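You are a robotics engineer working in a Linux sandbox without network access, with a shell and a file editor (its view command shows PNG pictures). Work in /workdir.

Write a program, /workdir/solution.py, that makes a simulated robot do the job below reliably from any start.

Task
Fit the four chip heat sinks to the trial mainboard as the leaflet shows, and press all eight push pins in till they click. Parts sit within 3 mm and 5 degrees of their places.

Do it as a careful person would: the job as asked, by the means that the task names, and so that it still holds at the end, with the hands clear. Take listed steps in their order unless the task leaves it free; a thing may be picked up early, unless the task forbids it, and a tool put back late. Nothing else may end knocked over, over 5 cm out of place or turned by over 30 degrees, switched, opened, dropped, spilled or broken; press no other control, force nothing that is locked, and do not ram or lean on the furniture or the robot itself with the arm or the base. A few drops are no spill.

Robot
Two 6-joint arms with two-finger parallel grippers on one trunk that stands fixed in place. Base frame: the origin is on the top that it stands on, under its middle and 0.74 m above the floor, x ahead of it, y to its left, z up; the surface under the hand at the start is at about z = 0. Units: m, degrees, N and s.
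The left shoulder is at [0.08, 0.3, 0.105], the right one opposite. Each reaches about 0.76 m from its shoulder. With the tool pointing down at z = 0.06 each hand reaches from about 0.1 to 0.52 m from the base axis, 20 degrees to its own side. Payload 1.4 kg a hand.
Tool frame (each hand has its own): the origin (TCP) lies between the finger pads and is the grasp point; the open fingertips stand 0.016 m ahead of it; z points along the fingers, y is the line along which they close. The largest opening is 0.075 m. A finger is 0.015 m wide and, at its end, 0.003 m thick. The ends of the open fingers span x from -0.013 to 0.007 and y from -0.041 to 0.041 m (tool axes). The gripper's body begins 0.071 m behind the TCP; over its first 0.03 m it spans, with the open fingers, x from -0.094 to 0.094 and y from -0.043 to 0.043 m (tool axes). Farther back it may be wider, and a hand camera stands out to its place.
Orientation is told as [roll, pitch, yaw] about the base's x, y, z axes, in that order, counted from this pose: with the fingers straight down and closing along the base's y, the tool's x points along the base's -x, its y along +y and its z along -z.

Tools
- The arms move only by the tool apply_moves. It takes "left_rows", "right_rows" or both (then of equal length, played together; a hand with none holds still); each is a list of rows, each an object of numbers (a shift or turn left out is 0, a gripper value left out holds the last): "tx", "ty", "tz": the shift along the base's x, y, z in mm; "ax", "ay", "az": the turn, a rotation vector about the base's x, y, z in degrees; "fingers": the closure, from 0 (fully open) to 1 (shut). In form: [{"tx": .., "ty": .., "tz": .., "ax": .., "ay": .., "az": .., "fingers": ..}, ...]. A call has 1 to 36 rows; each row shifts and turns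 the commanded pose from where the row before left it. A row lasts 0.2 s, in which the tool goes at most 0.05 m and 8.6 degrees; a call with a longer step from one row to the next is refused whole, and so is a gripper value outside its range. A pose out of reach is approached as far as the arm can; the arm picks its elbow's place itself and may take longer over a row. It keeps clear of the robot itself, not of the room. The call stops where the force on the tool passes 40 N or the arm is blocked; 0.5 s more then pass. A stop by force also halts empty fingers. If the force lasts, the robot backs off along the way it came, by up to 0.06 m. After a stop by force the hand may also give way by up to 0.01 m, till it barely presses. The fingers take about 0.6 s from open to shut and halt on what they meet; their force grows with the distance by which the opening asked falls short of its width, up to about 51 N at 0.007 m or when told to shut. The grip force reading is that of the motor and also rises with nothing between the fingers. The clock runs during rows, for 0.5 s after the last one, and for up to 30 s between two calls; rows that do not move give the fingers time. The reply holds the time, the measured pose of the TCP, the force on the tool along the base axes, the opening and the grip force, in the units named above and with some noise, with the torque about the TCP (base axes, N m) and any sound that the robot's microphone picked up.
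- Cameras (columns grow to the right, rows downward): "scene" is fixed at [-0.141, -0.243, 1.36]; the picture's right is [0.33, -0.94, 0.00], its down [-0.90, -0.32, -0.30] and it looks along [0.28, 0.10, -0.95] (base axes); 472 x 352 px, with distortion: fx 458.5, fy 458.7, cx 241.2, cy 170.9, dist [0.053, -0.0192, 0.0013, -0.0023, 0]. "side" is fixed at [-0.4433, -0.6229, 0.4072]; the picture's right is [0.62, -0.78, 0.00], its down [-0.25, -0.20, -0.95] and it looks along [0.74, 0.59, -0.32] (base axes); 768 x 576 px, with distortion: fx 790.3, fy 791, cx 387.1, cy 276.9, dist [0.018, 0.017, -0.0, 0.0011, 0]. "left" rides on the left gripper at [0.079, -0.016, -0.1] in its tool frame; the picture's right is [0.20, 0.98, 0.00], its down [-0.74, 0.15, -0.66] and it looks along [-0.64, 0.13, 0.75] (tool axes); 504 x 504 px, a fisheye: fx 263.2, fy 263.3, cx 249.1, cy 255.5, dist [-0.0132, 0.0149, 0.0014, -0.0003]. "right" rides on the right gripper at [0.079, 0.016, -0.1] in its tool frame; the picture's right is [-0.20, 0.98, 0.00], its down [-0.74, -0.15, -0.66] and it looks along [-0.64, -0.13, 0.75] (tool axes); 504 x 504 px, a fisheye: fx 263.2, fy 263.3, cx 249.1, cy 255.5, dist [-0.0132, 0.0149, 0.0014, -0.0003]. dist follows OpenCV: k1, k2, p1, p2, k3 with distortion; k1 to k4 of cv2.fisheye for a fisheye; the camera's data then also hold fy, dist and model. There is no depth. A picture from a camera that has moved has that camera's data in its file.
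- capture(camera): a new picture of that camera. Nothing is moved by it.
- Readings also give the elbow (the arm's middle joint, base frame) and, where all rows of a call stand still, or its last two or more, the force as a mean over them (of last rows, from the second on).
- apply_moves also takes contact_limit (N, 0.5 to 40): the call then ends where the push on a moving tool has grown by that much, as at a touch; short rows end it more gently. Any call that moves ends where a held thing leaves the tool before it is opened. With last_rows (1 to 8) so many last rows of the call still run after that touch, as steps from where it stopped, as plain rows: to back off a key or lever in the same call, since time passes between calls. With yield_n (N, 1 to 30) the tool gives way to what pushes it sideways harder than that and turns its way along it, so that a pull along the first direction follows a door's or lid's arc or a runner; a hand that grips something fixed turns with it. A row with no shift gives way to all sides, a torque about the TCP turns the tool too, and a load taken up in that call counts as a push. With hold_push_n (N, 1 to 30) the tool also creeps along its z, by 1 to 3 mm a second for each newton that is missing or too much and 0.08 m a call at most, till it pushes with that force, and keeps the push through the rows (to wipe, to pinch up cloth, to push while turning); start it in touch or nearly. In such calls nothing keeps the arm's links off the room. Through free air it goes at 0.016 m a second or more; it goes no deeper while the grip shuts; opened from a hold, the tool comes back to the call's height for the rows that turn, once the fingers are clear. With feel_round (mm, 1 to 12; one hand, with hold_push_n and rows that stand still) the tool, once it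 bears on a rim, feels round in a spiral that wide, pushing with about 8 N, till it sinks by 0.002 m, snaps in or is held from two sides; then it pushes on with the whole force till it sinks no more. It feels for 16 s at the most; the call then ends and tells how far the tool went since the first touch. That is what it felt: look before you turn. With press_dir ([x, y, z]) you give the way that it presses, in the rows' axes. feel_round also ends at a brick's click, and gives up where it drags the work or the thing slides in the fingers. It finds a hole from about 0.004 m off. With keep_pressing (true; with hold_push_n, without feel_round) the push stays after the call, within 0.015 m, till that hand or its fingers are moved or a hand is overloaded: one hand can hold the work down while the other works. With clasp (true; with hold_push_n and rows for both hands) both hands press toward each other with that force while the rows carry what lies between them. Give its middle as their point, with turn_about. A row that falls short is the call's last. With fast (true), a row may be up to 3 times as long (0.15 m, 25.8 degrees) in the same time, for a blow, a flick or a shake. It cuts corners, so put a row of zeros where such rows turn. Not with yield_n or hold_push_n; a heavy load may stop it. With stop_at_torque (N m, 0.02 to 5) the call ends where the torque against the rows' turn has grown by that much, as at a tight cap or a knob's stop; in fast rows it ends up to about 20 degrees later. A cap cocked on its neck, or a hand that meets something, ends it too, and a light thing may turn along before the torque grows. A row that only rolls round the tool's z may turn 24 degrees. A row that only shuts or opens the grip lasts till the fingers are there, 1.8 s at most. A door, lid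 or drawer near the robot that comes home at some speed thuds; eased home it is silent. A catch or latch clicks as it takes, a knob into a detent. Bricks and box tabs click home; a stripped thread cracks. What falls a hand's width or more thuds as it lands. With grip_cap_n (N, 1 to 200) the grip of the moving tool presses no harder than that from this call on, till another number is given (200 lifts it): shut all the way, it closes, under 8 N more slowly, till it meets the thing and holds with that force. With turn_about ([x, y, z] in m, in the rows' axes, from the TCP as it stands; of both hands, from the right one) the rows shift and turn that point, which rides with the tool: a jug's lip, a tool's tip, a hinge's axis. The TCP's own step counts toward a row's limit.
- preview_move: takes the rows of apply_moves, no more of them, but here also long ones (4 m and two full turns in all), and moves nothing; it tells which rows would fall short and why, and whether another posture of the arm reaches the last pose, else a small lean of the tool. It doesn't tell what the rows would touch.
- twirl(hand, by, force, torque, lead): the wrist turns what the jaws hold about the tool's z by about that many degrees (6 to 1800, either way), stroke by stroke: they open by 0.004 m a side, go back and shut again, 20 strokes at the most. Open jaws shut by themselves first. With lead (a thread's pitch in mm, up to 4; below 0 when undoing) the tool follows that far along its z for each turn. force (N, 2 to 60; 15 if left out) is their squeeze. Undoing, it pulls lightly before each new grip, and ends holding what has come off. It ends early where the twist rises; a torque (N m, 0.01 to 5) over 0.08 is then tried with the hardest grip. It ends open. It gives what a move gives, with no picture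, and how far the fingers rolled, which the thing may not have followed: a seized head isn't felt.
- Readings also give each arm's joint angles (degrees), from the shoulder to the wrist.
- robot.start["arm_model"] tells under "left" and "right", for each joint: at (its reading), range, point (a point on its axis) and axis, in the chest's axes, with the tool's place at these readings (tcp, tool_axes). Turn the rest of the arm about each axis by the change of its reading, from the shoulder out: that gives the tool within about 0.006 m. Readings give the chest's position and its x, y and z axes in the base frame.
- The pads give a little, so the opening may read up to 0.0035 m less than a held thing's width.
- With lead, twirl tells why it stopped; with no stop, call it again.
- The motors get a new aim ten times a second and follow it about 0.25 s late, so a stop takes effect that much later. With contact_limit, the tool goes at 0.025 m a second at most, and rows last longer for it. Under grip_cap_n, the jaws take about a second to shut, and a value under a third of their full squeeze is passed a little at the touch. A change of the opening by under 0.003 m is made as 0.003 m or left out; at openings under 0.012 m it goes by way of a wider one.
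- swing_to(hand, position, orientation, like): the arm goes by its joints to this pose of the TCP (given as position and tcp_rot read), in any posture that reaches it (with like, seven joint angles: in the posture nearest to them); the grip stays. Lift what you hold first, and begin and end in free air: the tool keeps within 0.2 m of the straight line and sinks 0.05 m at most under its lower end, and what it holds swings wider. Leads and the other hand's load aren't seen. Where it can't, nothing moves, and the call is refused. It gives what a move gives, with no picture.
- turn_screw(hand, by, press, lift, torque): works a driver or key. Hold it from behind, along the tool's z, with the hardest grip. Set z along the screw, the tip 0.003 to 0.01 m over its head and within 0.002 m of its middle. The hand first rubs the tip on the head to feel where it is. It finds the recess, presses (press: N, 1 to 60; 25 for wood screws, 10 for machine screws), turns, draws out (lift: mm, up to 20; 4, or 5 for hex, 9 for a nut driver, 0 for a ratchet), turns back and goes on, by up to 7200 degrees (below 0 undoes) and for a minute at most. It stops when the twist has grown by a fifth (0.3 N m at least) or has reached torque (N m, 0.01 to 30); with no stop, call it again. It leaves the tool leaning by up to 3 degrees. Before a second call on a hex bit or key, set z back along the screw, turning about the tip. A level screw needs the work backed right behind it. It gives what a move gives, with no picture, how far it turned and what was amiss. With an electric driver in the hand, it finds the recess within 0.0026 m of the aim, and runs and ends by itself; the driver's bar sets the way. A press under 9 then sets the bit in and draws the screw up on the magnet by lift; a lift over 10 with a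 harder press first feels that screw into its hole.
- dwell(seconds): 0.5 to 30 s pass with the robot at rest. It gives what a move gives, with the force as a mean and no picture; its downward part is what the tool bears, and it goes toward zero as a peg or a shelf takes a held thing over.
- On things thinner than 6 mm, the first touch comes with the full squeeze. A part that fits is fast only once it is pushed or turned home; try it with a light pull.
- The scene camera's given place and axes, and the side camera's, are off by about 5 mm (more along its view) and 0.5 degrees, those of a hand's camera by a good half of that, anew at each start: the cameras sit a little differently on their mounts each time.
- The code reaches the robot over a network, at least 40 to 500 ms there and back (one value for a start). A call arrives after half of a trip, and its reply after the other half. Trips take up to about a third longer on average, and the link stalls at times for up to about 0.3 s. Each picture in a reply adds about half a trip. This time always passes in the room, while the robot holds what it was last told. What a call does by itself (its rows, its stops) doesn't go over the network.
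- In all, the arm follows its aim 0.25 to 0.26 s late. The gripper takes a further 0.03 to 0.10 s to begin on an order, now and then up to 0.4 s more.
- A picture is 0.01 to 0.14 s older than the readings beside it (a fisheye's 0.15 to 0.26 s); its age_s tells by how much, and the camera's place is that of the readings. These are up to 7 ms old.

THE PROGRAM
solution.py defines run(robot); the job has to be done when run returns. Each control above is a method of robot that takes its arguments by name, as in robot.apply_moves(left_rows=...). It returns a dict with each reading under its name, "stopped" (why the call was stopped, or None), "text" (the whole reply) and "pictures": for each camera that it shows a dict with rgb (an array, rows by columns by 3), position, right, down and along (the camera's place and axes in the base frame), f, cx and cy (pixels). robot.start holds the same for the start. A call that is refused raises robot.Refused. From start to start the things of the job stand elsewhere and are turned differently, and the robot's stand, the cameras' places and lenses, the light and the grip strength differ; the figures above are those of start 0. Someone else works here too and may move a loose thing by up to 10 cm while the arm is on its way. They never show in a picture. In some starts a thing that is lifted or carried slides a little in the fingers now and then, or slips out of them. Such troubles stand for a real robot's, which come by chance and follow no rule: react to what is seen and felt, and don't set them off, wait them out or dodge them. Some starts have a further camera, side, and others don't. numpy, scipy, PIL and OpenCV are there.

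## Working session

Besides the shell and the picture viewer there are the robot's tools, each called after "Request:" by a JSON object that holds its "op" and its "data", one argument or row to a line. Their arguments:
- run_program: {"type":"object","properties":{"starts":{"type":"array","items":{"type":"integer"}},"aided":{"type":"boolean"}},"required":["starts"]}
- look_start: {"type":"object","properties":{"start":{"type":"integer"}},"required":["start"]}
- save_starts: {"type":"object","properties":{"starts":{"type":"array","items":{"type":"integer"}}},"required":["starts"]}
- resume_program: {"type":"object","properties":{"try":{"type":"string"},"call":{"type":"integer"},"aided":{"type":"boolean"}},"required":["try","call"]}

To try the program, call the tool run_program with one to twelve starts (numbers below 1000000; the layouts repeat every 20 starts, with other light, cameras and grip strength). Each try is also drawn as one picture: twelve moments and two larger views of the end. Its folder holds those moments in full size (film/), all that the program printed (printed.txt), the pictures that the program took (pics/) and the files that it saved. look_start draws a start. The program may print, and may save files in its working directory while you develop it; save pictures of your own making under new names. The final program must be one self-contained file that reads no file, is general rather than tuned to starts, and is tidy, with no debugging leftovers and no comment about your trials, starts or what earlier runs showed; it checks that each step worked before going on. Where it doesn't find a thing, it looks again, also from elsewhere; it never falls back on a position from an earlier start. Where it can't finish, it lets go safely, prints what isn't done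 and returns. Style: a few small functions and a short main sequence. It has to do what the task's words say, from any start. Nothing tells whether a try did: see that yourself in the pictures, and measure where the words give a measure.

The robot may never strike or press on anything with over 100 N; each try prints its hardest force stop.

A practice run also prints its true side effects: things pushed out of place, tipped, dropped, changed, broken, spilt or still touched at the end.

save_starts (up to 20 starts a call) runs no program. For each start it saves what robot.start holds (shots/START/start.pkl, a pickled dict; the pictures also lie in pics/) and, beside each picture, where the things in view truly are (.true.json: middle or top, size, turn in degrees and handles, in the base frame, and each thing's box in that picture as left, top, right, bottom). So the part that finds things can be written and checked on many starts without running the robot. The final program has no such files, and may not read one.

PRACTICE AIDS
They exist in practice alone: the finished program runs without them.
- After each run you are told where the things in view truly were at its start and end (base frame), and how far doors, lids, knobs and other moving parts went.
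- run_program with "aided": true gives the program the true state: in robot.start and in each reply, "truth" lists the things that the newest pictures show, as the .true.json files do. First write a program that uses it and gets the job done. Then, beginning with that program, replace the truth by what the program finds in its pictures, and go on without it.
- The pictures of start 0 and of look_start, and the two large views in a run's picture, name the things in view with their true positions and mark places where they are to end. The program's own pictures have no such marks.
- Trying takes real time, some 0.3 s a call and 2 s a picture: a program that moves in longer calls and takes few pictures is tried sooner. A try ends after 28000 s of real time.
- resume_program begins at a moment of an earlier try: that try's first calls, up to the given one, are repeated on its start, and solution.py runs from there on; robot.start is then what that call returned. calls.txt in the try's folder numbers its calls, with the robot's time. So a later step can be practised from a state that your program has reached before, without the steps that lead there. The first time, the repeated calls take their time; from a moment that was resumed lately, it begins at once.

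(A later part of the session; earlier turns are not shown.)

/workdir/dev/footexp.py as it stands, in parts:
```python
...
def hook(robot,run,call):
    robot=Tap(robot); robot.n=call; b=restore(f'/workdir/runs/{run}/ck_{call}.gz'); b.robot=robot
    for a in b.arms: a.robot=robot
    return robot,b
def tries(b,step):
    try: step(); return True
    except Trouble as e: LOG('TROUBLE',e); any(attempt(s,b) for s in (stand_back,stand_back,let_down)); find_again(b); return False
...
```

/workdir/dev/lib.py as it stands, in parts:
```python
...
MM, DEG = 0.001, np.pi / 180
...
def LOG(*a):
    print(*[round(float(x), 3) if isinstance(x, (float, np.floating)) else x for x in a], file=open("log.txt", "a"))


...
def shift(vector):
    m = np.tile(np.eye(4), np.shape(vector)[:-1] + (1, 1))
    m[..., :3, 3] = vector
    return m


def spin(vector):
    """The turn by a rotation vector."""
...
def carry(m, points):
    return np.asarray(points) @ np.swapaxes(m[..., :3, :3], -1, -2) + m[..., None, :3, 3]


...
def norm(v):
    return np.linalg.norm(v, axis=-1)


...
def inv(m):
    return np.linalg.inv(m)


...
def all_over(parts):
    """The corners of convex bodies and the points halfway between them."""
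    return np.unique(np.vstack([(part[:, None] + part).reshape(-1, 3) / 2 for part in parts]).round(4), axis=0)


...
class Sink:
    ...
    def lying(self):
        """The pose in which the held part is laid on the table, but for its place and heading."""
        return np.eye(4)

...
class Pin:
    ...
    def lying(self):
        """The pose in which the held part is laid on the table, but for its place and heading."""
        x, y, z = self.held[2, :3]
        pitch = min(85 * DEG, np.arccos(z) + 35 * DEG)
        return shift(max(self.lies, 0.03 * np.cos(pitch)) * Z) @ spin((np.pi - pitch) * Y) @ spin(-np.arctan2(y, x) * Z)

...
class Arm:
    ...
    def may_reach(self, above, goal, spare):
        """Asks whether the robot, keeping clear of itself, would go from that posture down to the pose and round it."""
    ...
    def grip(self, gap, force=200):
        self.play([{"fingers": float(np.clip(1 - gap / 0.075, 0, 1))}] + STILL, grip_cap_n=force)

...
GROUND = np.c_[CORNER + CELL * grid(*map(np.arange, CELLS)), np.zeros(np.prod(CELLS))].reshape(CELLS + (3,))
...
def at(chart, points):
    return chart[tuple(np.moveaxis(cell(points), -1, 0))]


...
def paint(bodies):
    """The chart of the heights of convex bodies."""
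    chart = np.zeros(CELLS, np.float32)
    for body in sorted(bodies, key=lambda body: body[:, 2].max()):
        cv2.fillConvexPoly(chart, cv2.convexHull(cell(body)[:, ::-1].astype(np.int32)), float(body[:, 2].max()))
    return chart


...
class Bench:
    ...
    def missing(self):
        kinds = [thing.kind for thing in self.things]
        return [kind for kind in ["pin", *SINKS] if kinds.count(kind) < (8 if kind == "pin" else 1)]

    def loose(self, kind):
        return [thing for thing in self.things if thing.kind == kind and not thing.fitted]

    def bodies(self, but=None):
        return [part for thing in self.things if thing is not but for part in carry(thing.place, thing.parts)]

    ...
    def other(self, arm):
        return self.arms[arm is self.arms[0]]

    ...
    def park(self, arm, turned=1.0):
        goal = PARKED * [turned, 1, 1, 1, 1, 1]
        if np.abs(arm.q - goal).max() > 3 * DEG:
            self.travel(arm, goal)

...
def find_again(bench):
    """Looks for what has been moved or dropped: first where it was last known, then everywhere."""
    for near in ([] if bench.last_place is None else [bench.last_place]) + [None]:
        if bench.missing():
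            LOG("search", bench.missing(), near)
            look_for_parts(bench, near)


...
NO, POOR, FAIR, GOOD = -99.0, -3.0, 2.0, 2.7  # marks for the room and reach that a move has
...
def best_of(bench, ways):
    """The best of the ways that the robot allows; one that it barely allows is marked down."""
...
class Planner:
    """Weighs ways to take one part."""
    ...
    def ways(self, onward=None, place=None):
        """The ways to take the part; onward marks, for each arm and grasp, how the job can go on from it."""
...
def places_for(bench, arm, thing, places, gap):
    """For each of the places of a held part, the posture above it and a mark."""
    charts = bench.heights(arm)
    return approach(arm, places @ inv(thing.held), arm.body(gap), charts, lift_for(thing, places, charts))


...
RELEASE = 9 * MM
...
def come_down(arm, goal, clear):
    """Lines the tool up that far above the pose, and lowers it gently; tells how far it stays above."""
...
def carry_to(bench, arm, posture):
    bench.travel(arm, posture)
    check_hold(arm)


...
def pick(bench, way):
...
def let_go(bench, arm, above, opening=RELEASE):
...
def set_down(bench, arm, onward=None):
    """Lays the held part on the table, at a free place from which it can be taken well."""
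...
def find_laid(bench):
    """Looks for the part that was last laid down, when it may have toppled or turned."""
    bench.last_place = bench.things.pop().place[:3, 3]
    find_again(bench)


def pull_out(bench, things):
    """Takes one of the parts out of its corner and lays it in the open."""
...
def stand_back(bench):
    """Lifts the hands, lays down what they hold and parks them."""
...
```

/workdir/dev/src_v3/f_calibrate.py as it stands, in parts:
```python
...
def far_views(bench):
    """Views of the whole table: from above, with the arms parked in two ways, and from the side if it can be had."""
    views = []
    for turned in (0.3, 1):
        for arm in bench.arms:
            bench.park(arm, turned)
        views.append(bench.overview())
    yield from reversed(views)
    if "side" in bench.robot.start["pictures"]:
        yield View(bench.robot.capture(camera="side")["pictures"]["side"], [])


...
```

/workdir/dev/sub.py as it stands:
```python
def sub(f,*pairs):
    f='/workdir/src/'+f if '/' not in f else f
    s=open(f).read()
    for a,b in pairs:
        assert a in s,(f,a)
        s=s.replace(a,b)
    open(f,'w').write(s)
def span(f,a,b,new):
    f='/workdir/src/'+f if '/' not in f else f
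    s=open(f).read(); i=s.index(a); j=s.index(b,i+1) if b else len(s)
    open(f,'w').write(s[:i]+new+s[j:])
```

```bash
cd /workdir && grep -v anchor runs/093_start124/log.txt | grep -B7 -A6 TROUBLE | cut -c1-150; grep -E "stopped|out of reach" runs/093_start124/tap.txt | cut -c1-330
```

```text
set down 3.639 [100.   70.    5.2]
  down [-0.33  0.08  1.13] [0.3, 1.6, 4.4]
search ['pin'] [0.1  0.07 0.01]
closer pin 0.631 0.896 [101.89  72.67   6.44]
found pin 0.896 [102.67  72.53   6.5 ] [-0.64  0.76 -0.12]
pick pin left 438 2.286 [ 292.04 -207.68    6.04]
  spot 0.545 0.61 [-0.12 -0.01  0.16 13.29  1.02  6.73]
TROUBLE the left arm cannot go straight there
search ['pin'] [ 0.29 -0.21  0.01]
found pin 0.832 [ 292.32 -205.92    6.31] [0.31 0.95 0.09]
pick pin right 62 0.463 [135.21  21.43   6.08]
  spot 1.0 0.917 [-0.52 -1.62  0.64 -2.64  1.95 -0.94]
  down [-1.36  0.24  3.  ] [2.8, 5.5, 5.8]
  down [-1.23 -0.01  2.68] [0.7, 1.4, 4.1]
--
  held 0.006 [ 8.75 -4.35 16.43]
set down 3.639 [135.    35.     5.21]
  down [-0.65  0.09  1.38] [2.0, 1.0, 3.2]
search ['pin'] [0.13 0.03 0.01]
cut short
cut short
cut short
TROUBLE the left arm was stopped on its way
search ['pin'] [0.13 0.03 0.01]
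found pin 0.856 [132.94  40.62   6.9 ] [ 0.94 -0.34 -0.1 ]
pick pin right 104 -1.101 [ 292.32 -205.92    6.31]
  spot 0.889 0.806 [ 0.39  0.5   0.49 -5.72  3.78 -2.83]
  down [ 0.26 -0.37  1.84] [2.9, 1.2, 5.8]
  down [ 0.18 -0.01  1.63] [1.7, -0.5, 6.4]
--
  held 0.006 [-13.41  -4.45  13.24]
set down 3.639 [380.  -35.    5.2]
  down [-0.11  0.47  0.63] [2.9, 3.6, 5.3]
search ['pin'] [ 0.38 -0.03  0.01]
cut short
cut short
cut short
TROUBLE the left arm was stopped on its way
cut short
search ['pin'] [ 0.38 -0.03  0.01]
found pin 0.929 [376.83 -31.39   6.1 ] [-0.64 -0.76 -0.07]
pick pin right 68 -1.082 [ 216.88 -102.62    6.7 ]
  spot 1.0 0.689 [ 0.71  0.66 -0.67  0.27  4.64 -1.9 ]
  down [-0.8  -0.5   1.62] [-0.3, -0.2, 5.8]
--
  held 0.008 [ 4.54 -2.01 12.03]
set down 3.633 [ 205.  -105.     5.2]
  down [-0.22 -0.04  1.16] [0.6, 0.8, 4.5]
search ['pin'] [ 0.2  -0.11  0.01]
cut short
cut short
cut short
TROUBLE the left arm was stopped on its way
search ['pin'] [ 0.2  -0.11  0.01]
found pin 0.918 [ 203.71 -107.22    6.76] [-0.93  0.36 -0.1 ]
pick black left 212 0.686 [285.04 382.24  -0.65]
  spot 0.871 0.56 [ 0.88  0.17  1.3  -0.12 -0.05  0.03]
  down [-0.27 -0.26 -1.38] [-1.8, -2.4, 3.4]
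  held 0.05 [-1.9   3.49 34.65]
--
  down [ 0.07 -0.52  4.88] [2.4, -2.2, 4.5]
  down [-0.16 -0.98  4.25] [1.9, -2.3, 6.3]
  down [ 0.29 -1.54  4.07] [0.7, -0.4, 4.0]
search ['black'] [ 0.38 -0.18  0.01]
cut short
cut short
cut short
TROUBLE the right arm was stopped on its way
search ['black'] [ 0.38 -0.18  0.01]
found black 0.803 [ 380.71 -176.52    0.28] [-0. -0.  1.]
pick gold left 150 0.314 [455.36 430.72   1.34]
  spot 0.897 0.731 [ 0.46  0.02 -0.22  0.05  0.01 -0.2 ]
  down [-0.83 -0.2   0.2 ] [-2.7, -1.7, 1.6]
  held 0.04 [ 4.44 -2.84 27.3 ]
612 apply_moves {'left_rows': 27} None [0.2755, 0.1684, 0.1672] [1.6, 0.1, 2.3] 0.0153 0.0 ['left hand out of reach, approached as far as the arm can: row 19 (row 19: the arm would meet the other arm; short by 0.019 m and 5.0 degrees)']
614 apply_moves {'left_rows': 11} None [0.2583, 0.1482, 0.2037] [1.4, -1.1, 1.5] 0.0153 0.1 ['left hand out of reach, approached as far as the arm can: row 2 (row 2: the arm would meet the other arm; short by 0.019 m and 5.0 degrees)']
616 apply_moves {'left_rows': 11} None [0.2399, 0.1266, 0.231] [2.3, -1.0, 3.7] 0.0153 0.0 ['left hand out of reach, approached as far as the arm can: row 2 (row 2: the arm would meet the other arm; short by 0.012 m and 3.0 degrees)']
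940 apply_moves {'left_rows': 35} None [0.4318, 0.1313, 0.1371] [-5.4, 0.8, -2.4] 0.0147 0.0 ['left hand out of reach, approached as far as the arm can: row 30 (row 30: the arm would meet the other arm; short by 0.017 m and 3.0 degrees)']
942 apply_moves {'left_rows': 8} None [0.4287, 0.1165, 0.1798] [-0.3, 0.8, 1.9] 0.0147 0.0 ['left hand out of reach, approached as far as the arm can: row 1 (row 1: the arm would meet the other arm; short by 0.011 m and 2.0 degrees)']
944 apply_moves {'left_rows': 12} None [0.4227, 0.0962, 0.2183] [3.9, -1.3, 4.2] 0.0147 0.1 ['left hand out of reach, approached as far as the arm can: row 1 (row 1: the arm would meet the other arm; short by 0.003 m and 1.0 degrees)']
945 apply_moves {'left_rows': 2, 'contact_limit': 20} None [0.4353, 0.0894, 0.2563] [-5.1, 3.1, -5.2] 0.0147 0.0 ['left hand out of reach, approached as far as the arm can: row 1 (row 1: joint 4 at its end (1 is at the shoulder); short by 0.008 m and 0.0 degrees)']
946 apply_moves {'left_rows': 2, 'contact_limit': 20} None [0.4353, 0.0903, 0.2559] [2.6, -1.4, 1.3] 0.0147 0.1 ['left hand out of reach, approached as far as the arm can: row 1 (row 1: joint 4 at its end (1 is at the shoulder); short by 0.041 m and 0.0 degrees)']
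947 apply_moves {'left_rows': 2, 'contact_limit': 20} None [0.4349, 0.0887, 0.2571] [-2.0, 0.9, -3.3] 0.0147 0.1 ['left hand out of reach, approached as far as the arm can: row 1 (row 1: joint 4 at its end (1 is at the shoulder); short by 0.041 m and 0.0 degrees)']
948 apply_moves {'left_rows': 2, 'contact_limit': 20} None [0.4354, 0.0881, 0.2595] [-3.5, 1.0, -4.1] 0.0147 0.1 ['left hand out of reach, approached as far as the arm can: row 1 (row 1: joint 4 at its end (1 is at the shoulder); short by 0.044 m and 0.0 degrees)']
949 apply_moves {'left_rows': 2, 'contact_limit': 20} None [0.4362, 0.0889, 0.2604] [-0.4, -0.9, -2.9] 0.0147 0.0 ['left hand out of reach, approached as far as the arm can: row 1 (row 1: joint 4 at its end (1 is at the shoulder); short by 0.043 m and 0.0 degrees)']
950 apply_moves {'left_rows': 2, 'contact_limit': 20} None [0.4383, 0.0871, 0.2648] [-5.0, 1.4, -5.4] 0.0147 0.0 ['left hand out of reach, approached as far as the arm can: row 1 (row 1: joint 4 at its end (1 is at the shoulder); short by 0.043 m and 0.0 degrees)']
951 apply_moves {'left_rows': 2, 'contact_limit': 20} None [0.4347, 0.0864, 0.264] [4.0, -0.7, 1.1] 0.0147 0.1 ['left hand out of reach, approached as far as the arm can: row 1 (row 1: joint 4 at its end (1 is at the shoulder); short by 0.035 m and 0.0 degrees)']
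952 apply_moves {'left_rows': 2, 'contact_limit': 20} None [0.4222, 0.0926, 0.2712] [3.9, -0.8, 2.7] 0.0147 0.1 ['left hand out of reach, approached as far as the arm can: row 1 (row 1: joint 4 at its end (1 is at the shoulder); short by 0.034 m and 0.0 degrees)']
953 apply_moves {'left_rows': 2, 'contact_limit': 20} None [0.4157, 0.0847, 0.2735] [2.2, -0.4, -0.7] 0.0147 0.1 ['left hand out of reach, approached as far as the arm can: row 1 (row 1: joint 4 at its end (1 is at the shoulder); short by 0.033 m and 0.0 degrees)']
955 apply_moves {'left_rows': 24} None [0.4125, 0.0886, 0.2833] [2.9, -1.5, 1.6] 0.0147 0.0 ['left hand out of reach, approached as far as the arm can: row 1 (row 1: joint 4 at its end (1 is at the shoulder); short by 0.022 m and 3.0 degrees)']
956 apply_moves {'left_rows': 2, 'contact_limit': 20} None [0.4129, 0.0886, 0.2837] [-2.3, -0.1, -3.6] 0.0147 0.1 ['left hand out of reach, approached as far as the arm can: row 1 (row 1: joint 4 at its end (1 is at the shoulder); short by 0.043 m and 0.0 degrees)']
957 apply_moves {'left_rows': 2, 'contact_limit': 20} None [0.4127, 0.0904, 0.2855] [2.6, -2.5, 1.4] 0.0147 0.0 ['left hand out of reach, approached as far as the arm can: row 1 (row 1: joint 4 at its end (1 is at the shoulder); short by 0.042 m and 0.0 degrees)']
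958 apply_moves {'left_rows': 2, 'contact_limit': 20} None [0.4118, 0.0904, 0.2886] [0.6, -0.4, -0.2] 0.0147 0.2 ['left hand out of reach, approached as far as the arm can: row 1 (row 1: joint 4 at its end (1 is at the shoulder); short by 0.041 m and 0.0 degrees)']
959 apply_moves {'left_rows': 2, 'contact_limit': 20} None [0.4115, 0.0898, 0.2902] [-2.7, -0.4, -4.2] 0.0147 0.0 ['left hand out of reach, approached as far as the arm can: row 1 (row 1: joint 4 at its end (1 is at the shoulder); short by 0.043 m and 0.0 degrees)']
960 apply_moves {'left_rows': 2, 'contact_limit': 20} None [0.4125, 0.0912, 0.2904] [-0.9, 0.9, -2.6] 0.0147 0.1 ['left hand out of reach, approached as far as the arm can: row 1 (row 1: joint 4 at its end (1 is at the shoulder); short by 0.043 m and 0.0 degrees)']
961 apply_moves {'left_rows': 2, 'contact_limit': 20} None [0.4135, 0.09, 0.2953] [4.1, -1.4, 3.6] 0.0147 0.0 ['left hand out of reach, approached as far as the arm can: row 1 (row 1: joint 4 at its end (1 is at the shoulder); short by 0.043 m and 0.0 degrees)']
962 apply_moves {'left_rows': 2, 'contact_limit': 20} None [0.4097, 0.0901, 0.2964] [3.9, 0.0, 1.8] 0.0147 0.1 ['left hand out of reach, approached as far as the arm can: row 1 (row 1: joint 4 at its end (1 is at the shoulder); short by 0.034 m and 0.0 degrees)']
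963 apply_moves {'left_rows': 2, 'contact_limit': 20} None [0.3996, 0.0954, 0.3023] [3.0, -0.4, 1.9] 0.0147 0.2 ['left hand out of reach, approached as far as the arm can: row 1 (row 1: joint 4 at its end (1 is at the shoulder); short by 0.035 m and 0.0 degrees)']
964 apply_moves {'left_rows': 2, 'contact_limit': 20} None [0.3907, 0.0912, 0.3068] [3.5, -0.9, 2.5] 0.0147 0.0 ['left hand out of reach, approached as far as the arm can: row 1 (row 1: joint 4 at its end (1 is at the shoulder); short by 0.034 m and 0.0 degrees)']
1231 apply_moves {'left_rows': 27} None [0.2902, -0.0167, 0.0924] [-0.5, 1.0, 0.9] 0.0145 0.0 ['left hand out of reach, approached as far as the arm can: row 22 (row 22: the arm would meet the other arm; short by 0.025 m and 4.0 degrees)']
1232 apply_moves {'left_rows': 2, 'contact_limit': 20} None [0.2906, -0.0187, 0.096] [-4.3, 6.9, -3.6] 0.0145 0.0 ['left hand out of reach, approached as far as the arm can: row 1 (row 1: the arm would meet the other arm; short by 0.041 m and 0.0 degrees)']
1233 apply_moves {'left_rows': 2, 'contact_limit': 20} None [0.2919, 0.0036, 0.1169] [1.8, -2.8, -0.2] 0.0145 0.1 ['left hand out of reach, approached as far as the arm can: row 1 (row 1: the arm would meet the other arm; short by 0.009 m and 0.0 degrees)']
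1234 apply_moves {'left_rows': 2, 'contact_limit': 20} None [0.2919, 0.0036, 0.117] [1.1, -2.4, 0.5] 0.0145 0.0 ['left hand out of reach, approached as far as the arm can: row 1 (row 1: the arm would meet the other arm; short by 0.044 m and 0.0 degrees)']
1236 apply_moves {'left_rows': 11} None [0.3073, 0.0017, 0.1444] [3.6, -3.8, 1.2] 0.0145 0.0 ['left hand out of reach, approached as far as the arm can: row 2 (row 2: the arm would meet the other arm; short by 0.009 m and 2.0 degrees)']
1237 apply_moves {'left_rows': 2, 'contact_limit': 20} None [0.3076, -0.0001, 0.1483] [0.1, 0.3, -2.8] 0.0145 0.0 ['left hand out of reach, approached as far as the arm can: row 1 (row 1: joint 4 at its end (1 is at the shoulder); short by 0.039 m and 0.0 degrees)']
1238 apply_moves {'left_rows': 2, 'contact_limit': 20} None [0.3086, 0.0032, 0.1581] [2.0, -4.6, 2.2] 0.0145 0.0 ['left hand out of reach, approached as far as the arm can: row 1 (row 1: joint 4 at its end (1 is at the shoulder); short by 0.035 m and 0.0 degrees)']
1239 apply_moves {'left_rows': 2, 'contact_limit': 20} None [0.3083, 0.0035, 0.1586] [3.3, -4.3, 2.0] 0.0145 0.0 ['left hand out of reach, approached as far as the arm can: row 1 (row 1: joint 4 at its end (1 is at the shoulder); short by 0.043 m and 0.0 degrees)']
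1240 apply_moves {'left_rows': 2, 'contact_limit': 20} None [0.3084, 0.0053, 0.1581] [-1.4, 0.7, -1.4] 0.0145 0.0 ['left hand out of reach, approached as far as the arm can: row 1 (row 1: joint 4 at its end (1 is at the shoulder); short by 0.043 m and 0.0 degrees)']
1241 apply_moves {'left_rows': 2, 'contact_limit': 20} None [0.3154, 0.0114, 0.1622] [0.7, -2.8, 0.4] 0.0145 0.0 ['left hand out of reach, approached as far as the arm can: row 1 (row 1: joint 4 at its end (1 is at the shoulder); short by 0.034 m and 0.0 degrees)']
1242 apply_moves {'left_rows': 2, 'contact_limit': 20} None [0.3164, 0.0121, 0.1625] [2.6, -4.2, 0.3] 0.0145 0.0 ['left hand out of reach, approached as far as the arm can: row 1 (row 1: joint 4 at its end (1 is at the shoulder); short by 0.044 m and 0.0 degrees)']
1243 apply_moves {'left_rows': 2, 'contact_limit': 20} None [0.3149, 0.0119, 0.1675] [3.9, -5.5, 3.3] 0.0145 0.0 ['left hand out of reach, approached as far as the arm can: row 1 (row 1: joint 4 at its end (1 is at the shoulder); short by 0.041 m and 0.0 degrees)']
1244 apply_moves {'left_rows': 2, 'contact_limit': 20} None [0.3013, 0.0271, 0.1793] [2.5, -3.2, 1.4] 0.0145 0.0 ['left hand out of reach, approached as far as the arm can: row 1 (row 1: joint 4 at its end (1 is at the shoulder); short by 0.023 m and 0.0 degrees)']
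1245 apply_moves {'left_rows': 2, 'contact_limit': 20} None [0.2983, 0.025, 0.1796] [0.0, 1.3, -1.3] 0.0145 0.1 ['left hand out of reach, approached as far as the arm can: row 1 (row 1: joint 4 at its end (1 is at the shoulder); short by 0.042 m and 0.0 degrees)']
1246 apply_moves {'left_rows': 15} None [0.2869, 0.0265, 0.1947] [2.2, -1.6, 0.6] 0.0145 0.0 ['left hand out of reach, approached as far as the arm can: row 1 (row 1: joint 4 at its end (1 is at the shoulder); short by 0.01 m and 1.0 degrees)']
1247 apply_moves {'left_rows': 2, 'contact_limit': 20} None [0.2864, 0.0274, 0.1956] [2.5, -2.7, 2.4] 0.0145 0.0 ['left hand out of reach, approached as far as the arm can: row 1 (row 1: joint 4 at its end (1 is at the shoulder); short by 0.044 m and 0.0 degrees)']
1248 apply_moves {'left_rows': 2, 'contact_limit': 20} None [0.2837, 0.035, 0.2016] [1.4, -3.2, 2.0] 0.0145 0.0 ['left hand out of reach, approached as far as the arm can: row 1 (row 1: joint 4 at its end (1 is at the shoulder); short by 0.035 m and 0.0 degrees)']
1249 apply_moves {'left_rows': 2, 'contact_limit': 20} None [0.2835, 0.035, 0.2016] [0.2, -0.7, -0.6] 0.0145 0.0 ['left hand out of reach, approached as far as the arm can: row 1 (row 1: joint 4 at its end (1 is at the shoulder); short by 0.044 m and 0.0 degrees)']
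1250 apply_moves {'left_rows': 2, 'contact_limit': 20} None [0.2846, 0.0351, 0.202] [0.1, -2.1, 0.2] 0.0145 0.0 ['left hand out of reach, approached as far as the arm can: row 1 (row 1: joint 4 at its end (1 is at the shoulder); short by 0.042 m and 0.0 degrees)']
1251 apply_moves {'left_rows': 2, 'contact_limit': 20} None [0.2882, 0.0387, 0.2023] [-0.5, -0.7, -1.8] 0.0145 0.1 ['left hand out of reach, approached as far as the arm can: row 1 (row 1: joint 4 at its end (1 is at the shoulder); short by 0.04 m and 0.0 degrees)']
1252 apply_moves {'left_rows': 2, 'contact_limit': 20} None [0.2897, 0.0379, 0.2048] [-0.6, 1.0, -2.5] 0.0145 0.1 ['left hand out of reach, approached as far as the arm can: row 1 (row 1: joint 4 at its end (1 is at the shoulder); short by 0.043 m and 0.0 degrees)']
1253 apply_moves {'left_rows': 2, 'contact_limit': 20} None [0.2886, 0.0382, 0.2069] [2.4, -2.5, 2.4] 0.0145 0.0 ['left hand out of reach, approached as far as the arm can: row 1 (row 1: joint 4 at its end (1 is at the shoulder); short by 0.042 m and 0.0 degrees)']
1254 apply_moves {'left_rows': 2, 'contact_limit': 20} None [0.2824, 0.0456, 0.2119] [2.2, -3.6, 2.8] 0.0145 0.1 ['left hand out of reach, approached as far as the arm can: row 1 (row 1: joint 4 at its end (1 is at the shoulder); short by 0.034 m and 0.0 degrees)']
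1255 apply_moves {'left_rows': 2, 'contact_limit': 20} None [0.2812, 0.0448, 0.2115] [3.1, -1.9, -0.1] 0.0145 0.2 ['left hand out of reach, approached as far as the arm can: row 1 (row 1: joint 4 at its end (1 is at the shoulder); short by 0.043 m and 0.0 degrees)']
1256 apply_moves {'right_rows': 7} None [0.2106, -0.0986, 0.0761] [-0.4, -0.7, -3.2] 0.0174 0.1 ['right hand out of reach, approached as far as the arm can: row 4 (row 4: the arm would meet the other arm; short by 0.004 m and 0.0 degrees)']
1329 apply_moves {'right_rows': 23} None [0.3123, -0.1688, 0.1246] [-2.5, -1.9, -2.0] 0.0145 0.0 ['right hand out of reach, approached as far as the arm can: row 2 (row 2: the arm would meet the other arm; short by 0.003 m and 5.0 degrees)']
1331 apply_moves {'right_rows': 19} None [0.3141, -0.1668, 0.1683] [-1.0, -1.1, -2.6] 0.0145 0.1 ['right hand out of reach, approached as far as the arm can: row 2 (row 2: the arm would meet the other arm; short by 0.003 m and 6.0 degrees)']
1333 apply_moves {'right_rows': 19} None [0.3152, -0.1656, 0.2117] [-2.0, -2.1, -2.4] 0.0145 0.0 ['right hand out of reach, approached as far as the arm can: row 1 (row 1: the arm would meet the other arm; short by 0.003 m and 2.0 degrees)']
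```

```bash
cd /workdir && python - <<'EOF'
import sys; sys.path.insert(0,'dev')
from sub import *
sub('f_calibrate.py',
('''    views = []
    arm.grip(0.015)
''','''    views = []
    bench.park(bench.other(arm))
    arm.grip(0.015)
'''))
EOF
./build.sh; cat >> dev/footexp.py <<'EOF'
def corner(robot,run,call,cases,seed=0):
    """Lays parts as near the pole or a foot as the hand can, forgets them and fetches them again."""
    robot,b=hook(robot,run,call); rng=np.random.default_rng(seed); f=open('exp.txt','w'); lib.print=lambda *a,**k: print(*a,**k) if 'file' in k else None
    for t in [t for t in b.loose('pin') if norm(t.place[:2,3])<0.17]:
        spots0=lib.free_spots; lib.free_spots=lambda b,t: (lambda s: s[norm(s)>0.25])(spots0(b,t))
        w=best_of(b,Planner(b,t).ways()); tries(b,lambda:(pick(b,w),set_down(b,w.arm))); lib.free_spots=spots0
    for where,kind in cases:
        if not b.loose(kind): find_again(b)
        t=max(b.loose(kind),key=lambda t:-norm(t.place[:2,3]-[0.25,0])); w=best_of(b,Planner(b,t).ways()); info=[]
        def lay():
            pick(b,w); a=w.arm; c=np.zeros(2) if where=='pole' else a.pivots[0,:2]
            an=rng.uniform(-1.1,1.1,1500); r=rng.uniform(0.055,0.11,1500); p=c+r[:,None]*np.c_[np.cos(an),np.sin(an)]
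            places=shift(np.c_[p,0*r])@spin(np.outer(rng.uniform(0,6.28,1500),Z))@t.lying()
            pts=carry(places,all_over(t.parts)); ok=(at(np.maximum(b.relief*(norm(GROUND)>0.1),paint(b.bodies())),pts).max(1)==0)&(norm(pts[...,:2]).min(1)>0.056)
            above,m=places_for(b,a,t,places,a.gap+RELEASE)
            for k in np.argsort(r+9*~(ok&(m>0.5)))[:40]:
                if ok[k] and a.may_reach(above[k],places[k]@inv(t.held),3*MM): break
            LOG('LAY',where,kind,p[k]/MM,m[k]); carry_to(b,a,above[k]); come_down(a,places[k]@inv(t.held),6*MM); let_go(b,a,above[k]); info.append((p[k]/MM).round())
            stand_back(b); find_laid(b)
        def take():
            new=min(b.loose(kind),key=lambda t:norm(t.place[:2,3]/MM-info[0])); info.append((new.place[:2,3]/MM).round())
            w=best_of(b,Planner(b,new).ways()); info.append(round(w.mark,1))
            if w.mark<POOR: return pull_out(b,[new])
            pick(b,w); set_down(b,w.arm)
        ok=tries(b,lay) and tries(b,take); print(where,kind,ok,info,b.missing(),file=f,flush=True)
    stand_back(b)
EOF
cat > solution.py <<'EOF'
import sys; sys.path.insert(0,'/workdir/dev')
import footexp
def run(robot): footexp.corner(robot,'087_start124',330,[('pole','pin')]*5+[('pole',k) for k in ('black','gold','blue','silver')]+[('foot','pin')]*3+[('foot','gold'),('foot','black')])
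EOF
```

```text
(no output)
```

Request:
{"op": "resume_program", "data": {
  "try": "087_start124",
  "call": 330,
  "aided": true
}}

```text
start 124: the program ran to its end; ended at 3193 s after 1241 calls; force stops 0; side effects: none; picture: runs/094_start124/film.png
truly, at the start (base frame, m): chip heat sink middle [0.288, 0.386, 0.013], turned 11.0 degrees; chip heat sink middle [0.459, 0.434, 0.009], turned 40.0 degrees; chip heat sink middle [0.121, 0.43, 0.012], turned 137.0 degrees; chip heat sink middle [0.145, 0.236, 0.008], turned -101.0 degrees; push pin middle [0.299, -0.193, 0.005], turned -110.0 degrees; push pin middle [0.359, -0.085, 0.004], turned -16.0 degrees; push pin middle [0.118, -0.095, 0.004], turned -105.0 degrees; push pin middle [0.292, 0.012, 0.01], turned -97.0 degrees; push pin middle [0.432, 0.038, 0.004], turned -136.0 degrees; push pin middle [0.129, 0.103, 0.004], turned -31.0 degrees; push pin middle [0.099, 0.019, 0.004], turned -144.0 degrees; push pin middle [0.145, 0.033, 0.004], turned 53.0 degrees; carton middle [0.43, -0.355, 0.045], turned 0.0 degrees; trial mainboard leaflet middle [0.563, 0.06, 0.133], turned -91.0 degrees; carton middle [0.43, 0.675, 0.045], turned 0.0 degrees; carton middle [0.557, -0.45, 0.51], turned -90.0 degrees
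truly, at the end (base frame, m): chip heat sink middle [0.14, 0.074, 0.013], turned 0.0 degrees; chip heat sink middle [0.139, -0.066, 0.009], turned 30.0 degrees; chip heat sink middle [0.278, 0.354, 0.012], turned 150.0 degrees; chip heat sink middle [0.348, 0.422, 0.008], turned 30.0 degrees; push pin middle [0.395, 0.348, 0.004], turned -104.0 degrees; push pin middle [0.432, 0.038, 0.004], turned -136.0 degrees; push pin middle [0.42, -0.055, 0.004], turned 6.0 degrees; push pin middle [0.221, -0.17, 0.004], turned -86.0 degrees; push pin middle [0.408, -0.132, 0.004], turned -125.0 degrees; carton middle [0.43, 0.675, 0.045], turned 0.0 degrees; carton middle [0.43, -0.355, 0.045], turned 0.0 degrees
```

```bash
cd /workdir && cat runs/094_start124/exp.txt; grep -E "TROUBLE|LAY|cut short" runs/094_start124/log.txt | uniq -c
```

```text
pole pin True [array([ 76., -36.]), array([ 75., -35.]), np.float64(3.6)] []
pole pin True [array([ 78., -45.]), array([ 78., -45.]), np.float64(3.4)] []
pole pin True [array([ 81., -36.]), array([ 80., -34.]), np.float64(3.5)] []
pole pin True [array([ 57., -59.]), array([ 57., -57.]), np.float64(2.7)] []
pole pin True [array([89., 18.]), array([88., 23.]), np.float64(3.1)] []
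pole black True [array([ 90., -19.]), array([ 90., -17.]), np.float64(3.4)] []
pole gold True [array([ 78., -42.]), array([ 78., -40.]), np.float64(2.5)] []
pole blue True [array([ 65., -54.]), array([ 65., -55.]), np.float64(2.7)] []
pole silver True [array([89.,  4.]), array([88.,  5.]), np.float64(2.6)] []
foot pin False [] []
foot pin True [array([119., 231.]), array([119., 230.]), np.float64(2.3)] []
foot pin False [] []
foot gold True [array([155., 291.]), array([156., 290.]), np.float64(2.3)] []
foot black True [array([144., 252.]), array([143., 252.]), np.float64(2.4)] []
      1 LAY pole pin [ 75.98 -35.56] 3.3
      1 LAY pole pin [ 78.1  -45.36] 3.3
      1 LAY pole pin [ 81.39 -36.08] 2.573
      1 LAY pole pin [ 57.38 -59.03] 3.3
      1 cut short
      1 LAY pole pin [88.63 18.49] 3.3
      1 LAY pole black [ 90.05 -18.98] 3.7
      1 LAY pole gold [ 78.4  -41.69] 3.3
      1 LAY pole blue [ 64.99 -54.42] 3.3
      1 LAY pole silver [89.42  3.56] 2.474
      1 LAY foot pin [133.99 247.95] 0.8
      3 cut short
      1 TROUBLE the left arm was stopped on its way
      1 LAY foot pin [119.4 231.1] 1.001
      1 LAY foot pin [ 138.88 -275.68] 1.228
      3 cut short
      1 TROUBLE the right arm was stopped on its way
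      1 cut short
      1 LAY foot gold [155.41 291.06] 1.496
      1 LAY foot black [143.64 252.05] 1.702
```

```bash
cd /workdir && ls src dev | head -100 && wc -l src/*.py && ls runs | tail -5
```

```text
dev:
S.pkl
__pycache__
ba1.py
ba2.py
ba3.py
ba4.py
cl.py
cl.sh
core0.py
cs.sh
dropexp.py
exp.py
final.py
final_v1.py
final_v2.py
final_v3.py
fing.py
footexp.py
kin.py
lib.py
pinset.py
plot.py
presslog.py
probe.npy
resume_trouble.py
rig.py
seatexp.py
sh2.py
show.py
sol_log.py
sol_whole.py
src_before_shaft
src_before_tidy
src_v3
stage1.py
sub.py
t1.py
t10.py
t11.py
t12.py
t13.py
t14.py
t15.py
t16.py
t17.py
t18.py
t19.py
t2.py
t20.py
t21.py
t22.py
t23.py
t24.py
t25.py
t26.py
t27.py
t28.py
t29.py
t3.py
t30.py
t31.py
t32.py
t33.py
t34.py
t35.py
t36.py
t37.py
t4.py
t40.py
t41.py
t42.py
t43.py
t44.py
t45.py
t46.py
t47.py
t48.py
t49.py
t5.py
t50.py
t51.py
t52.py
t53.py
t54.py
t55.py
t56.py
t57.py
t58.py
t59.py
t6.py
t60.py
t61.py
t62.py
t63.py
t64.py
t65.py
t66.py
t67.py
t68.py
   97 src/a_geometry.py
  138 src/b_pictures.py
  262 src/c_shapes.py
  244 src/d_arm.py
  235 src/e_bench.py
  139 src/f_calibrate.py
  204 src/g_find.py
  364 src/h_handle.py
  139 src/i_pins.py
   80 src/j_main.py
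 1902 total
090_start124
091_start124
092_start124
093_start124
094_start124
```

```bash
cd /workdir && ls runs/094_start124 && grep -n -i -E "cut|stopped" runs/094_start124/tap.txt runs/094_start124/log.txt runs/094_start124/printed.txt | head -30
```

```text
calls.txt
exp.txt
film
film.png
log.txt
pics
printed.txt
solution.py
tap.txt
runs/094_start124/log.txt:95:cut short
runs/094_start124/log.txt:182:cut short
runs/094_start124/log.txt:183:cut short
runs/094_start124/log.txt:184:cut short
runs/094_start124/log.txt:185:TROUBLE the left arm was stopped on its way
runs/094_start124/log.txt:210:cut short
runs/094_start124/log.txt:211:cut short
runs/094_start124/log.txt:212:cut short
runs/094_start124/log.txt:213:TROUBLE the right arm was stopped on its way
runs/094_start124/log.txt:215:cut short
```

```bash
cd /workdir && sed -n 85,100p runs/094_start124/log.txt | cut -c1-220; echo ...; sed -n 170,225p runs/094_start124/log.txt | cut -c1-220; cat runs/094_start124/exp.txt | cut -c1-200; cat dev/footexp.py
```

```text
  down [-1.2  -0.02  1.69] [-0.5, 0.0, 6.0]
search ['pin'] [ 0.06 -0.06  0.01]
found pin 0.836 [ 57.38 -57.07   8.05] [ 0.96 -0.08 -0.26]
pick pin left 150 2.741 [ 57.38 -57.07   6.7 ]
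  spot 0.879 0.681 [-0.19 -0.13 -0.43  1.83 -6.64 10.05]
  down [-0.37 -0.47  3.63] [0.7, -1.7, 5.0]
  down [-0.46 -0.48  3.17] [0.7, -1.9, 6.4]
  down [-0.45 -0.73  3.25] [-0.6, -2.6, 6.8]
  held 0.008 [-2.06  0.   13.75]
set down 3.517 [205.  -35.    5.2]
cut short
  down [ 0.04  0.47 -0.36] [-0.1, 0.4, 3.9]
pick pin left 102 3.639 [204.89 -34.2    5.  ]
  spot 0.758 0.745 [-3.26 -0.67 -0.05 11.07 -9.03  2.77]
  down [-0.34 -0.28  0.66] [-0.2, 0.2, 2.7]
  held 0.008 [-1.8  -0.   11.81]
...
found silver 0.577 [87.67  5.08  1.08] [-0.  0.  1.]
pick silver left 156 2.621 [87.67  5.08  1.08]
  spot 0.718 0.703 [ 2.1  -1.72  0.01  0.14  0.03  0.07]
  down [-0.01  0.21 -0.25] [1.3, -0.2, 1.6]
  held 0.057 [ 4.67 -0.   21.93]
set down 3.7 [345. 420.   0.]
  down [-0.27  0.04  0.54] [-0.8, 0.3, 3.8]
pick pin left 102 3.639 [204.65 -34.66   6.95]
  spot 0.939 0.23 [-0.11  0.06 -0.33  0.97 -0.55  0.51]
  down [-0.23 -0.59 -0.74] [0.1, -0.3, 1.3]
  held 0.009 [-1.51 -0.    9.97]
LAY foot pin [133.99 247.95] 0.8
cut short
cut short
cut short
TROUBLE the left arm was stopped on its way
set down 3.639 [ 205.   -105.      5.57]
anchor False [ 0.1  -1.7   6.4  -0.4  -0.09 -0.09]
  down [-0.17 -1.31  1.21] [1.7, -4.9, 4.9]
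search ['pin'] [ 0.2  -0.11  0.01]
found pin 0.859 [ 205.05 -107.      6.99] [-0.01 -1.   -0.07]
pick pin left 102 3.639 [ 205.05 -107.      6.7 ]
  spot 0.97 0.919 [ 0.43 -0.04 -0.16  1.57 -0.04 -0.09]
  down [-0.72 -0.12 -0.44] [-0.1, -0.1, 1.1]
  held 0.008 [-2.16 -0.   10.4 ]
LAY foot pin [119.4 231.1] 1.001
  down [ 0.35 -0.39  0.61] [1.3, -1.2, 3.6]
search ['pin'] [0.12 0.23 0.01]
found pin 0.796 [119.4  230.16   6.98] [ 0.97 -0.19 -0.13]
pick pin left 60 2.305 [119.4  230.16   6.7 ]
  spot 1.0 0.912 [-0.58  0.33 -0.35  0.17  0.59 -0.14]
  down [-0.6   0.03  0.51] [0.4, -0.6, 5.4]
  held 0.008 [-2.84  0.   11.49]
set down 3.494 [240.   420.     5.23]
  down [-0.74 -0.38  0.78] [-0.9, -0.1, 4.5]
pick pin right 354 3.639 [354.16 -78.31   6.47]
  spot 1.0 0.883 [ 0.99 -1.26 -0.81 -2.17 -0.03 -0.54]
  down [-0.8  -0.56 -0.43] [-0.8, -1.4, 1.7]
  held 0.008 [-2.39  0.   10.73]
LAY foot pin [ 138.88 -275.68] 1.228
cut short
cut short
cut short
TROUBLE the right arm was stopped on its way
set down 3.639 [ 205.  -105.     5.2]
cut short
anchor False [-10.2  -13.6  -15.3   -2.27   1.18   0.16]
  down [0.28 0.06 1.84] [0.3, 2.2, 6.6]
  down [ 0.21 -0.06  1.51] [-0.4, 2.0, 7.5]
  down [ 0.45 -0.03  0.84] [-0.5, 2.0, 9.3]
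search ['pin'] [ 0.21 -0.11  0.01]
anchor True [-0.3   0.7  -1.5   0.19  0.06 -0.  ]
closer pin 0.701 0.923 [ 204.18 -104.76    6.35]
found pin 0.923 [ 204.3  -104.88    5.32] [ 0.5  -0.87 -0.01]
pick gold left 78 3.7 [134.7  -70.12   0.33]
  spot 0.864 0.595 [-0.15 -0.06  0.03 -0.01  0.01 -0.13]
pole pin True [array([ 76., -36.]), array([ 75., -35.]), np.float64(3.6)] []
pole pin True [array([ 78., -45.]), array([ 78., -45.]), np.float64(3.4)] []
pole pin True [array([ 81., -36.]), array([ 80., -34.]), np.float64(3.5)] []
pole pin True [array([ 57., -59.]), array([ 57., -57.]), np.float64(2.7)] []
pole pin True [array([89., 18.]), array([88., 23.]), np.float64(3.1)] []
pole black True [array([ 90., -19.]), array([ 90., -17.]), np.float64(3.4)] []
pole gold True [array([ 78., -42.]), array([ 78., -40.]), np.float64(2.5)] []
pole blue True [array([ 65., -54.]), array([ 65., -55.]), np.float64(2.7)] []
pole silver True [array([89.,  4.]), array([88.,  5.]), np.float64(2.6)] []
foot pin False [] []
foot pin True [array([119., 231.]), array([119., 230.]), np.float64(2.3)] []
foot pin False [] []
foot gold True [array([155., 291.]), array([156., 290.]), np.float64(2.3)] []
foot black True [array([144., 252.]), array([143., 252.]), np.float64(2.4)] []
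from whole import *
GG=grid([0, 90, 180, 270], [-38, -30, -20, 0, 20, 30, 38], [-1,0,1], [-15,0,15], [-20,0,20])
def wide(self):
    yaw,tilt,aside,roll,skew=GG.T*np.array([DEG,DEG,1,DEG,DEG])[:,None]
    over=np.abs(np.cos(yaw))>0.5; w=self.body[1*over]; l=self.body[1*~over]
    gap=np.minimum(0.075,w+10*MM+8*MM*(skew!=0)).round(3)
    height=(5+4*np.abs(tilt)+3*(tilt<-35*DEG))*MM+np.abs(np.sin(roll))*(gap/2-0.01)
    tips=spin(np.outer(yaw,Z))@shift(np.c_[aside*(l/2-12*MM),0*yaw,height])@spin(np.outer(skew,Z))@spin(np.outer(roll,X))@spin(np.outer(-tilt,Y))
    return tips@DOWN@shift(-TIP*Z),gap,-np.abs(tilt)-np.abs(roll)-np.abs(skew)-0.3*np.abs(aside)
def setup(robot=None):
    b=restore('/workdir/runs/087_start124/ck_436.gz'); t=b.loose('silver')[0]
    yaw=np.arctan2(t.place[1,0],t.place[0,0]); t.place=flat(0.13-0.0048,0.313-0.0035,yaw+DEG)
    if robot:
        b.robot=robot
        for a in b.arms: a.robot=robot; a.read(robot.start); a.aim=a.told; a.aim_known=False; a.anchor()
    return b,t
def go(robot):
    b,t=setup(robot); Sink.grasps=wide; pl=Planner(b,t); G,gaps,_=t.grasps(); a=b.arms[0]; f=open('exp.txt','w')
    ab,mk=pl.holds(a,t.rest(t.place)); a.grip(0.046)
    for k in np.argsort(-mk)[:70]:
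        if mk[k]>NO/2:
            goal=t.place@G[k]; q=a.solve(goal[None]); room=own_room(a,carry(goal[None],a.body(gaps[k])),a.chain(q)[2])[0]
            r=[s for s in (1.5,5.5) if a.may_reach(ab[k],goal,s*MM)]
            print(GG[k],round(mk[k],1),(q[0]/DEG).round(),round(room/MM),r,file=f)
if __name__=='__main__':
    b,t=setup(); Sink.grasps=wide; pl=Planner(b,t); print([(pl.holds(a,t.rest(t.place))[1]>POOR).sum() for a in b.arms])
def why(robot):
    b,t=setup(robot); Sink.grasps=wide; pl=Planner(b,t); G,gaps,_=t.grasps(); a=b.arms[0]; f=open('exp.txt','w')
    ab,mk=pl.holds(a,t.rest(t.place)); a.grip(0.046)
    for k in np.argsort(-mk)[:12]:
        goal=t.place@G[k]
        q=a.solve(shift(np.outer([30,20,10,5,0,-3],MM*Z))@goal,ab[k])
        poses=a.aims_for(np.vstack([np.linspace(a.q,ab[k],12)[1:],q]),a.lead.mean(0))[1]
        r=robot.preview_move(left_rows=list(map(row_of,between(poses[:-1],poses[1:]))))
        print(GG[k],a.chain(ab[k])[0][2,3].round(3),r['text'][:600].replace('\n',' | '),file=f)
import whole
def finish(robot,pins=False):
    b,t=setup(robot); b.things.remove(t); b.last_place=t.place[:3,3]
    whole.restore=lambda f: b
    if not pins:
        def stop(b): raise SystemError
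        lib.open_holes=stop
    whole.go(robot,'x',597)
def cover(robot):
    b,t=setup(robot); b.things=[x for x in b.things if x.fitted]; rng=np.random.default_rng(1); f=open('exp.txt','w')
    b.relief[grown(paint(carry(restore('/workdir/runs/087_start124/ck_436.gz').loose('silver')[0].place,t.parts))>0,0.0)]*=1
    n=[0]; may=Arm.may_reach
    def count(*a): n[0]+=1; return may(*a)
    Arm.may_reach=count
    for where,kind in [('pole','pin')]*14+[('pole','sink')]*10+[('foot','pin')]*14+[('foot','sink')]*14:
        t=Pin() if kind=='pin' else Sink(rng.choice(list(SINKS)))
        while True:
            c=np.zeros(2) if where=='pole' else b.arms[rng.integers(2)].pivots[0,:2]
            a=rng.uniform(-1.3,1.3); p=c+rng.uniform(0.05,0.09 if kind=='pin' else 0.105)*np.array([np.cos(a),np.sin(a)])
            t.place=flat(*p,rng.uniform(0,6.28))
            if kind=='pin': t.place=t.rest(t.place@spin(97*DEG*X))
            pts=carry(t.place,all_over(t.parts))
            if at(b.relief,pts).max()==0 and norm(pts[:,:2]).min()>0.051: break
        b.things.append(t); n[0]=0
        m=best_of(b,Planner(b,t).ways()).mark; m2=None
        if m<POOR: m2=round(best_of(b,Planner(b,t,True).ways()).mark,1)
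        print(where,t.kind,(p/MM).round(),round(norm(p-c)/MM),round(m,1),m2,n[0],file=f,flush=True); b.things.pop()
def hook(robot,run,call):
    robot=Tap(robot); robot.n=call; b=restore(f'/workdir/runs/{run}/ck_{call}.gz'); b.robot=robot
    for a in b.arms: a.robot=robot
    return robot,b
def tries(b,step):
    try: step(); return True
    except Trouble as e: LOG('TROUBLE',e); any(attempt(s,b) for s in (stand_back,stand_back,let_down)); find_again(b); return False
GS=grid([0,90,180,270],np.linspace(-36,36,7),np.linspace(-14,14,5),np.linspace(-30,30,5),[-1,0,1],[12,22])
GP=grid(np.linspace(-36,36,7),np.linspace(-24,24,5),np.linspace(-40,40,5),[0,180],[0,6,13,19],[16,23,31])
def odd(robot,run,call,kinds):
    """Makeshift grasps chosen at random, in the open."""
    robot,b=hook(robot,run,call); rng=np.random.default_rng(2); f=open('exp.txt','w'); lib.print=lambda *a,**k: print(*a,**k) if 'file' in k else None
    for kind in kinds:
        if not b.loose(kind): find_again(b)
        if not b.loose(kind): continue
        t=rng.choice(b.loose(kind)); pl=Planner(b,t,True); ws=[w for w in pl.ways() if w.mark>-1.5]
        w=best_of(b,[ws[k] for k in rng.choice(len(ws),1)])
        if w.mark<POOR: continue
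        k=np.abs(pl.grasps-w.grasp).sum((1,2))+np.abs(pl.gaps-w.gap); info=[]
        def step():
            pick(b,w); info.append(w.arm.gap); set_down(b,w.arm); find_laid(b)
        ok=tries(b,step); print(kind,(GP if kind=='pin' else GS)[k.argmin()],round(w.mark,1),ok,info,b.missing(),file=f,flush=True)
    stand_back(b)
def corner(robot,run,call,cases,seed=0):
    """Lays parts as near the pole or a foot as the hand can, forgets them and fetches them again."""
    robot,b=hook(robot,run,call); rng=np.random.default_rng(seed); f=open('exp.txt','w'); lib.print=lambda *a,**k: print(*a,**k) if 'file' in k else None
    for t in [t for t in b.loose('pin') if norm(t.place[:2,3])<0.17]:
        spots0=lib.free_spots; lib.free_spots=lambda b,t: (lambda s: s[norm(s)>0.25])(spots0(b,t))
        w=best_of(b,Planner(b,t).ways()); tries(b,lambda:(pick(b,w),set_down(b,w.arm))); lib.free_spots=spots0
    for where,kind in cases:
        if not b.loose(kind): find_again(b)
        t=max(b.loose(kind),key=lambda t:-norm(t.place[:2,3]-[0.25,0])); w=best_of(b,Planner(b,t).ways()); info=[]
        def lay():
            pick(b,w); a=w.arm; c=np.zeros(2) if where=='pole' else a.pivots[0,:2]
            an=rng.uniform(-1.1,1.1,1500); r=rng.uniform(0.055,0.11,1500); p=c+r[:,None]*np.c_[np.cos(an),np.sin(an)]
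            places=shift(np.c_[p,0*r])@spin(np.outer(rng.uniform(0,6.28,1500),Z))@t.lying()
            pts=carry(places,all_over(t.parts)); ok=(at(np.maximum(b.relief*(norm(GROUND)>0.1),paint(b.bodies())),pts).max(1)==0)&(norm(pts[...,:2]).min(1)>0.056)
            above,m=places_for(b,a,t,places,a.gap+RELEASE)
            for k in np.argsort(r+9*~(ok&(m>0.5)))[:40]:
                if ok[k] and a.may_reach(above[k],places[k]@inv(t.held),3*MM): break
            LOG('LAY',where,kind,p[k]/MM,m[k]); carry_to(b,a,above[k]); come_down(a,places[k]@inv(t.held),6*MM); let_go(b,a,above[k]); info.append((p[k]/MM).round())
            stand_back(b); find_laid(b)
        def take():
            new=min(b.loose(kind),key=lambda t:norm(t.place[:2,3]/MM-info[0])); info.append((new.place[:2,3]/MM).round())
            w=best_of(b,Planner(b,new).ways()); info.append(round(w.mark,1))
            if w.mark<POOR: return pull_out(b,[new])
            pick(b,w); set_down(b,w.arm)
        ok=tries(b,lay) and tries(b,take); print(where,kind,ok,info,b.missing(),file=f,flush=True)
    stand_back(b)
```

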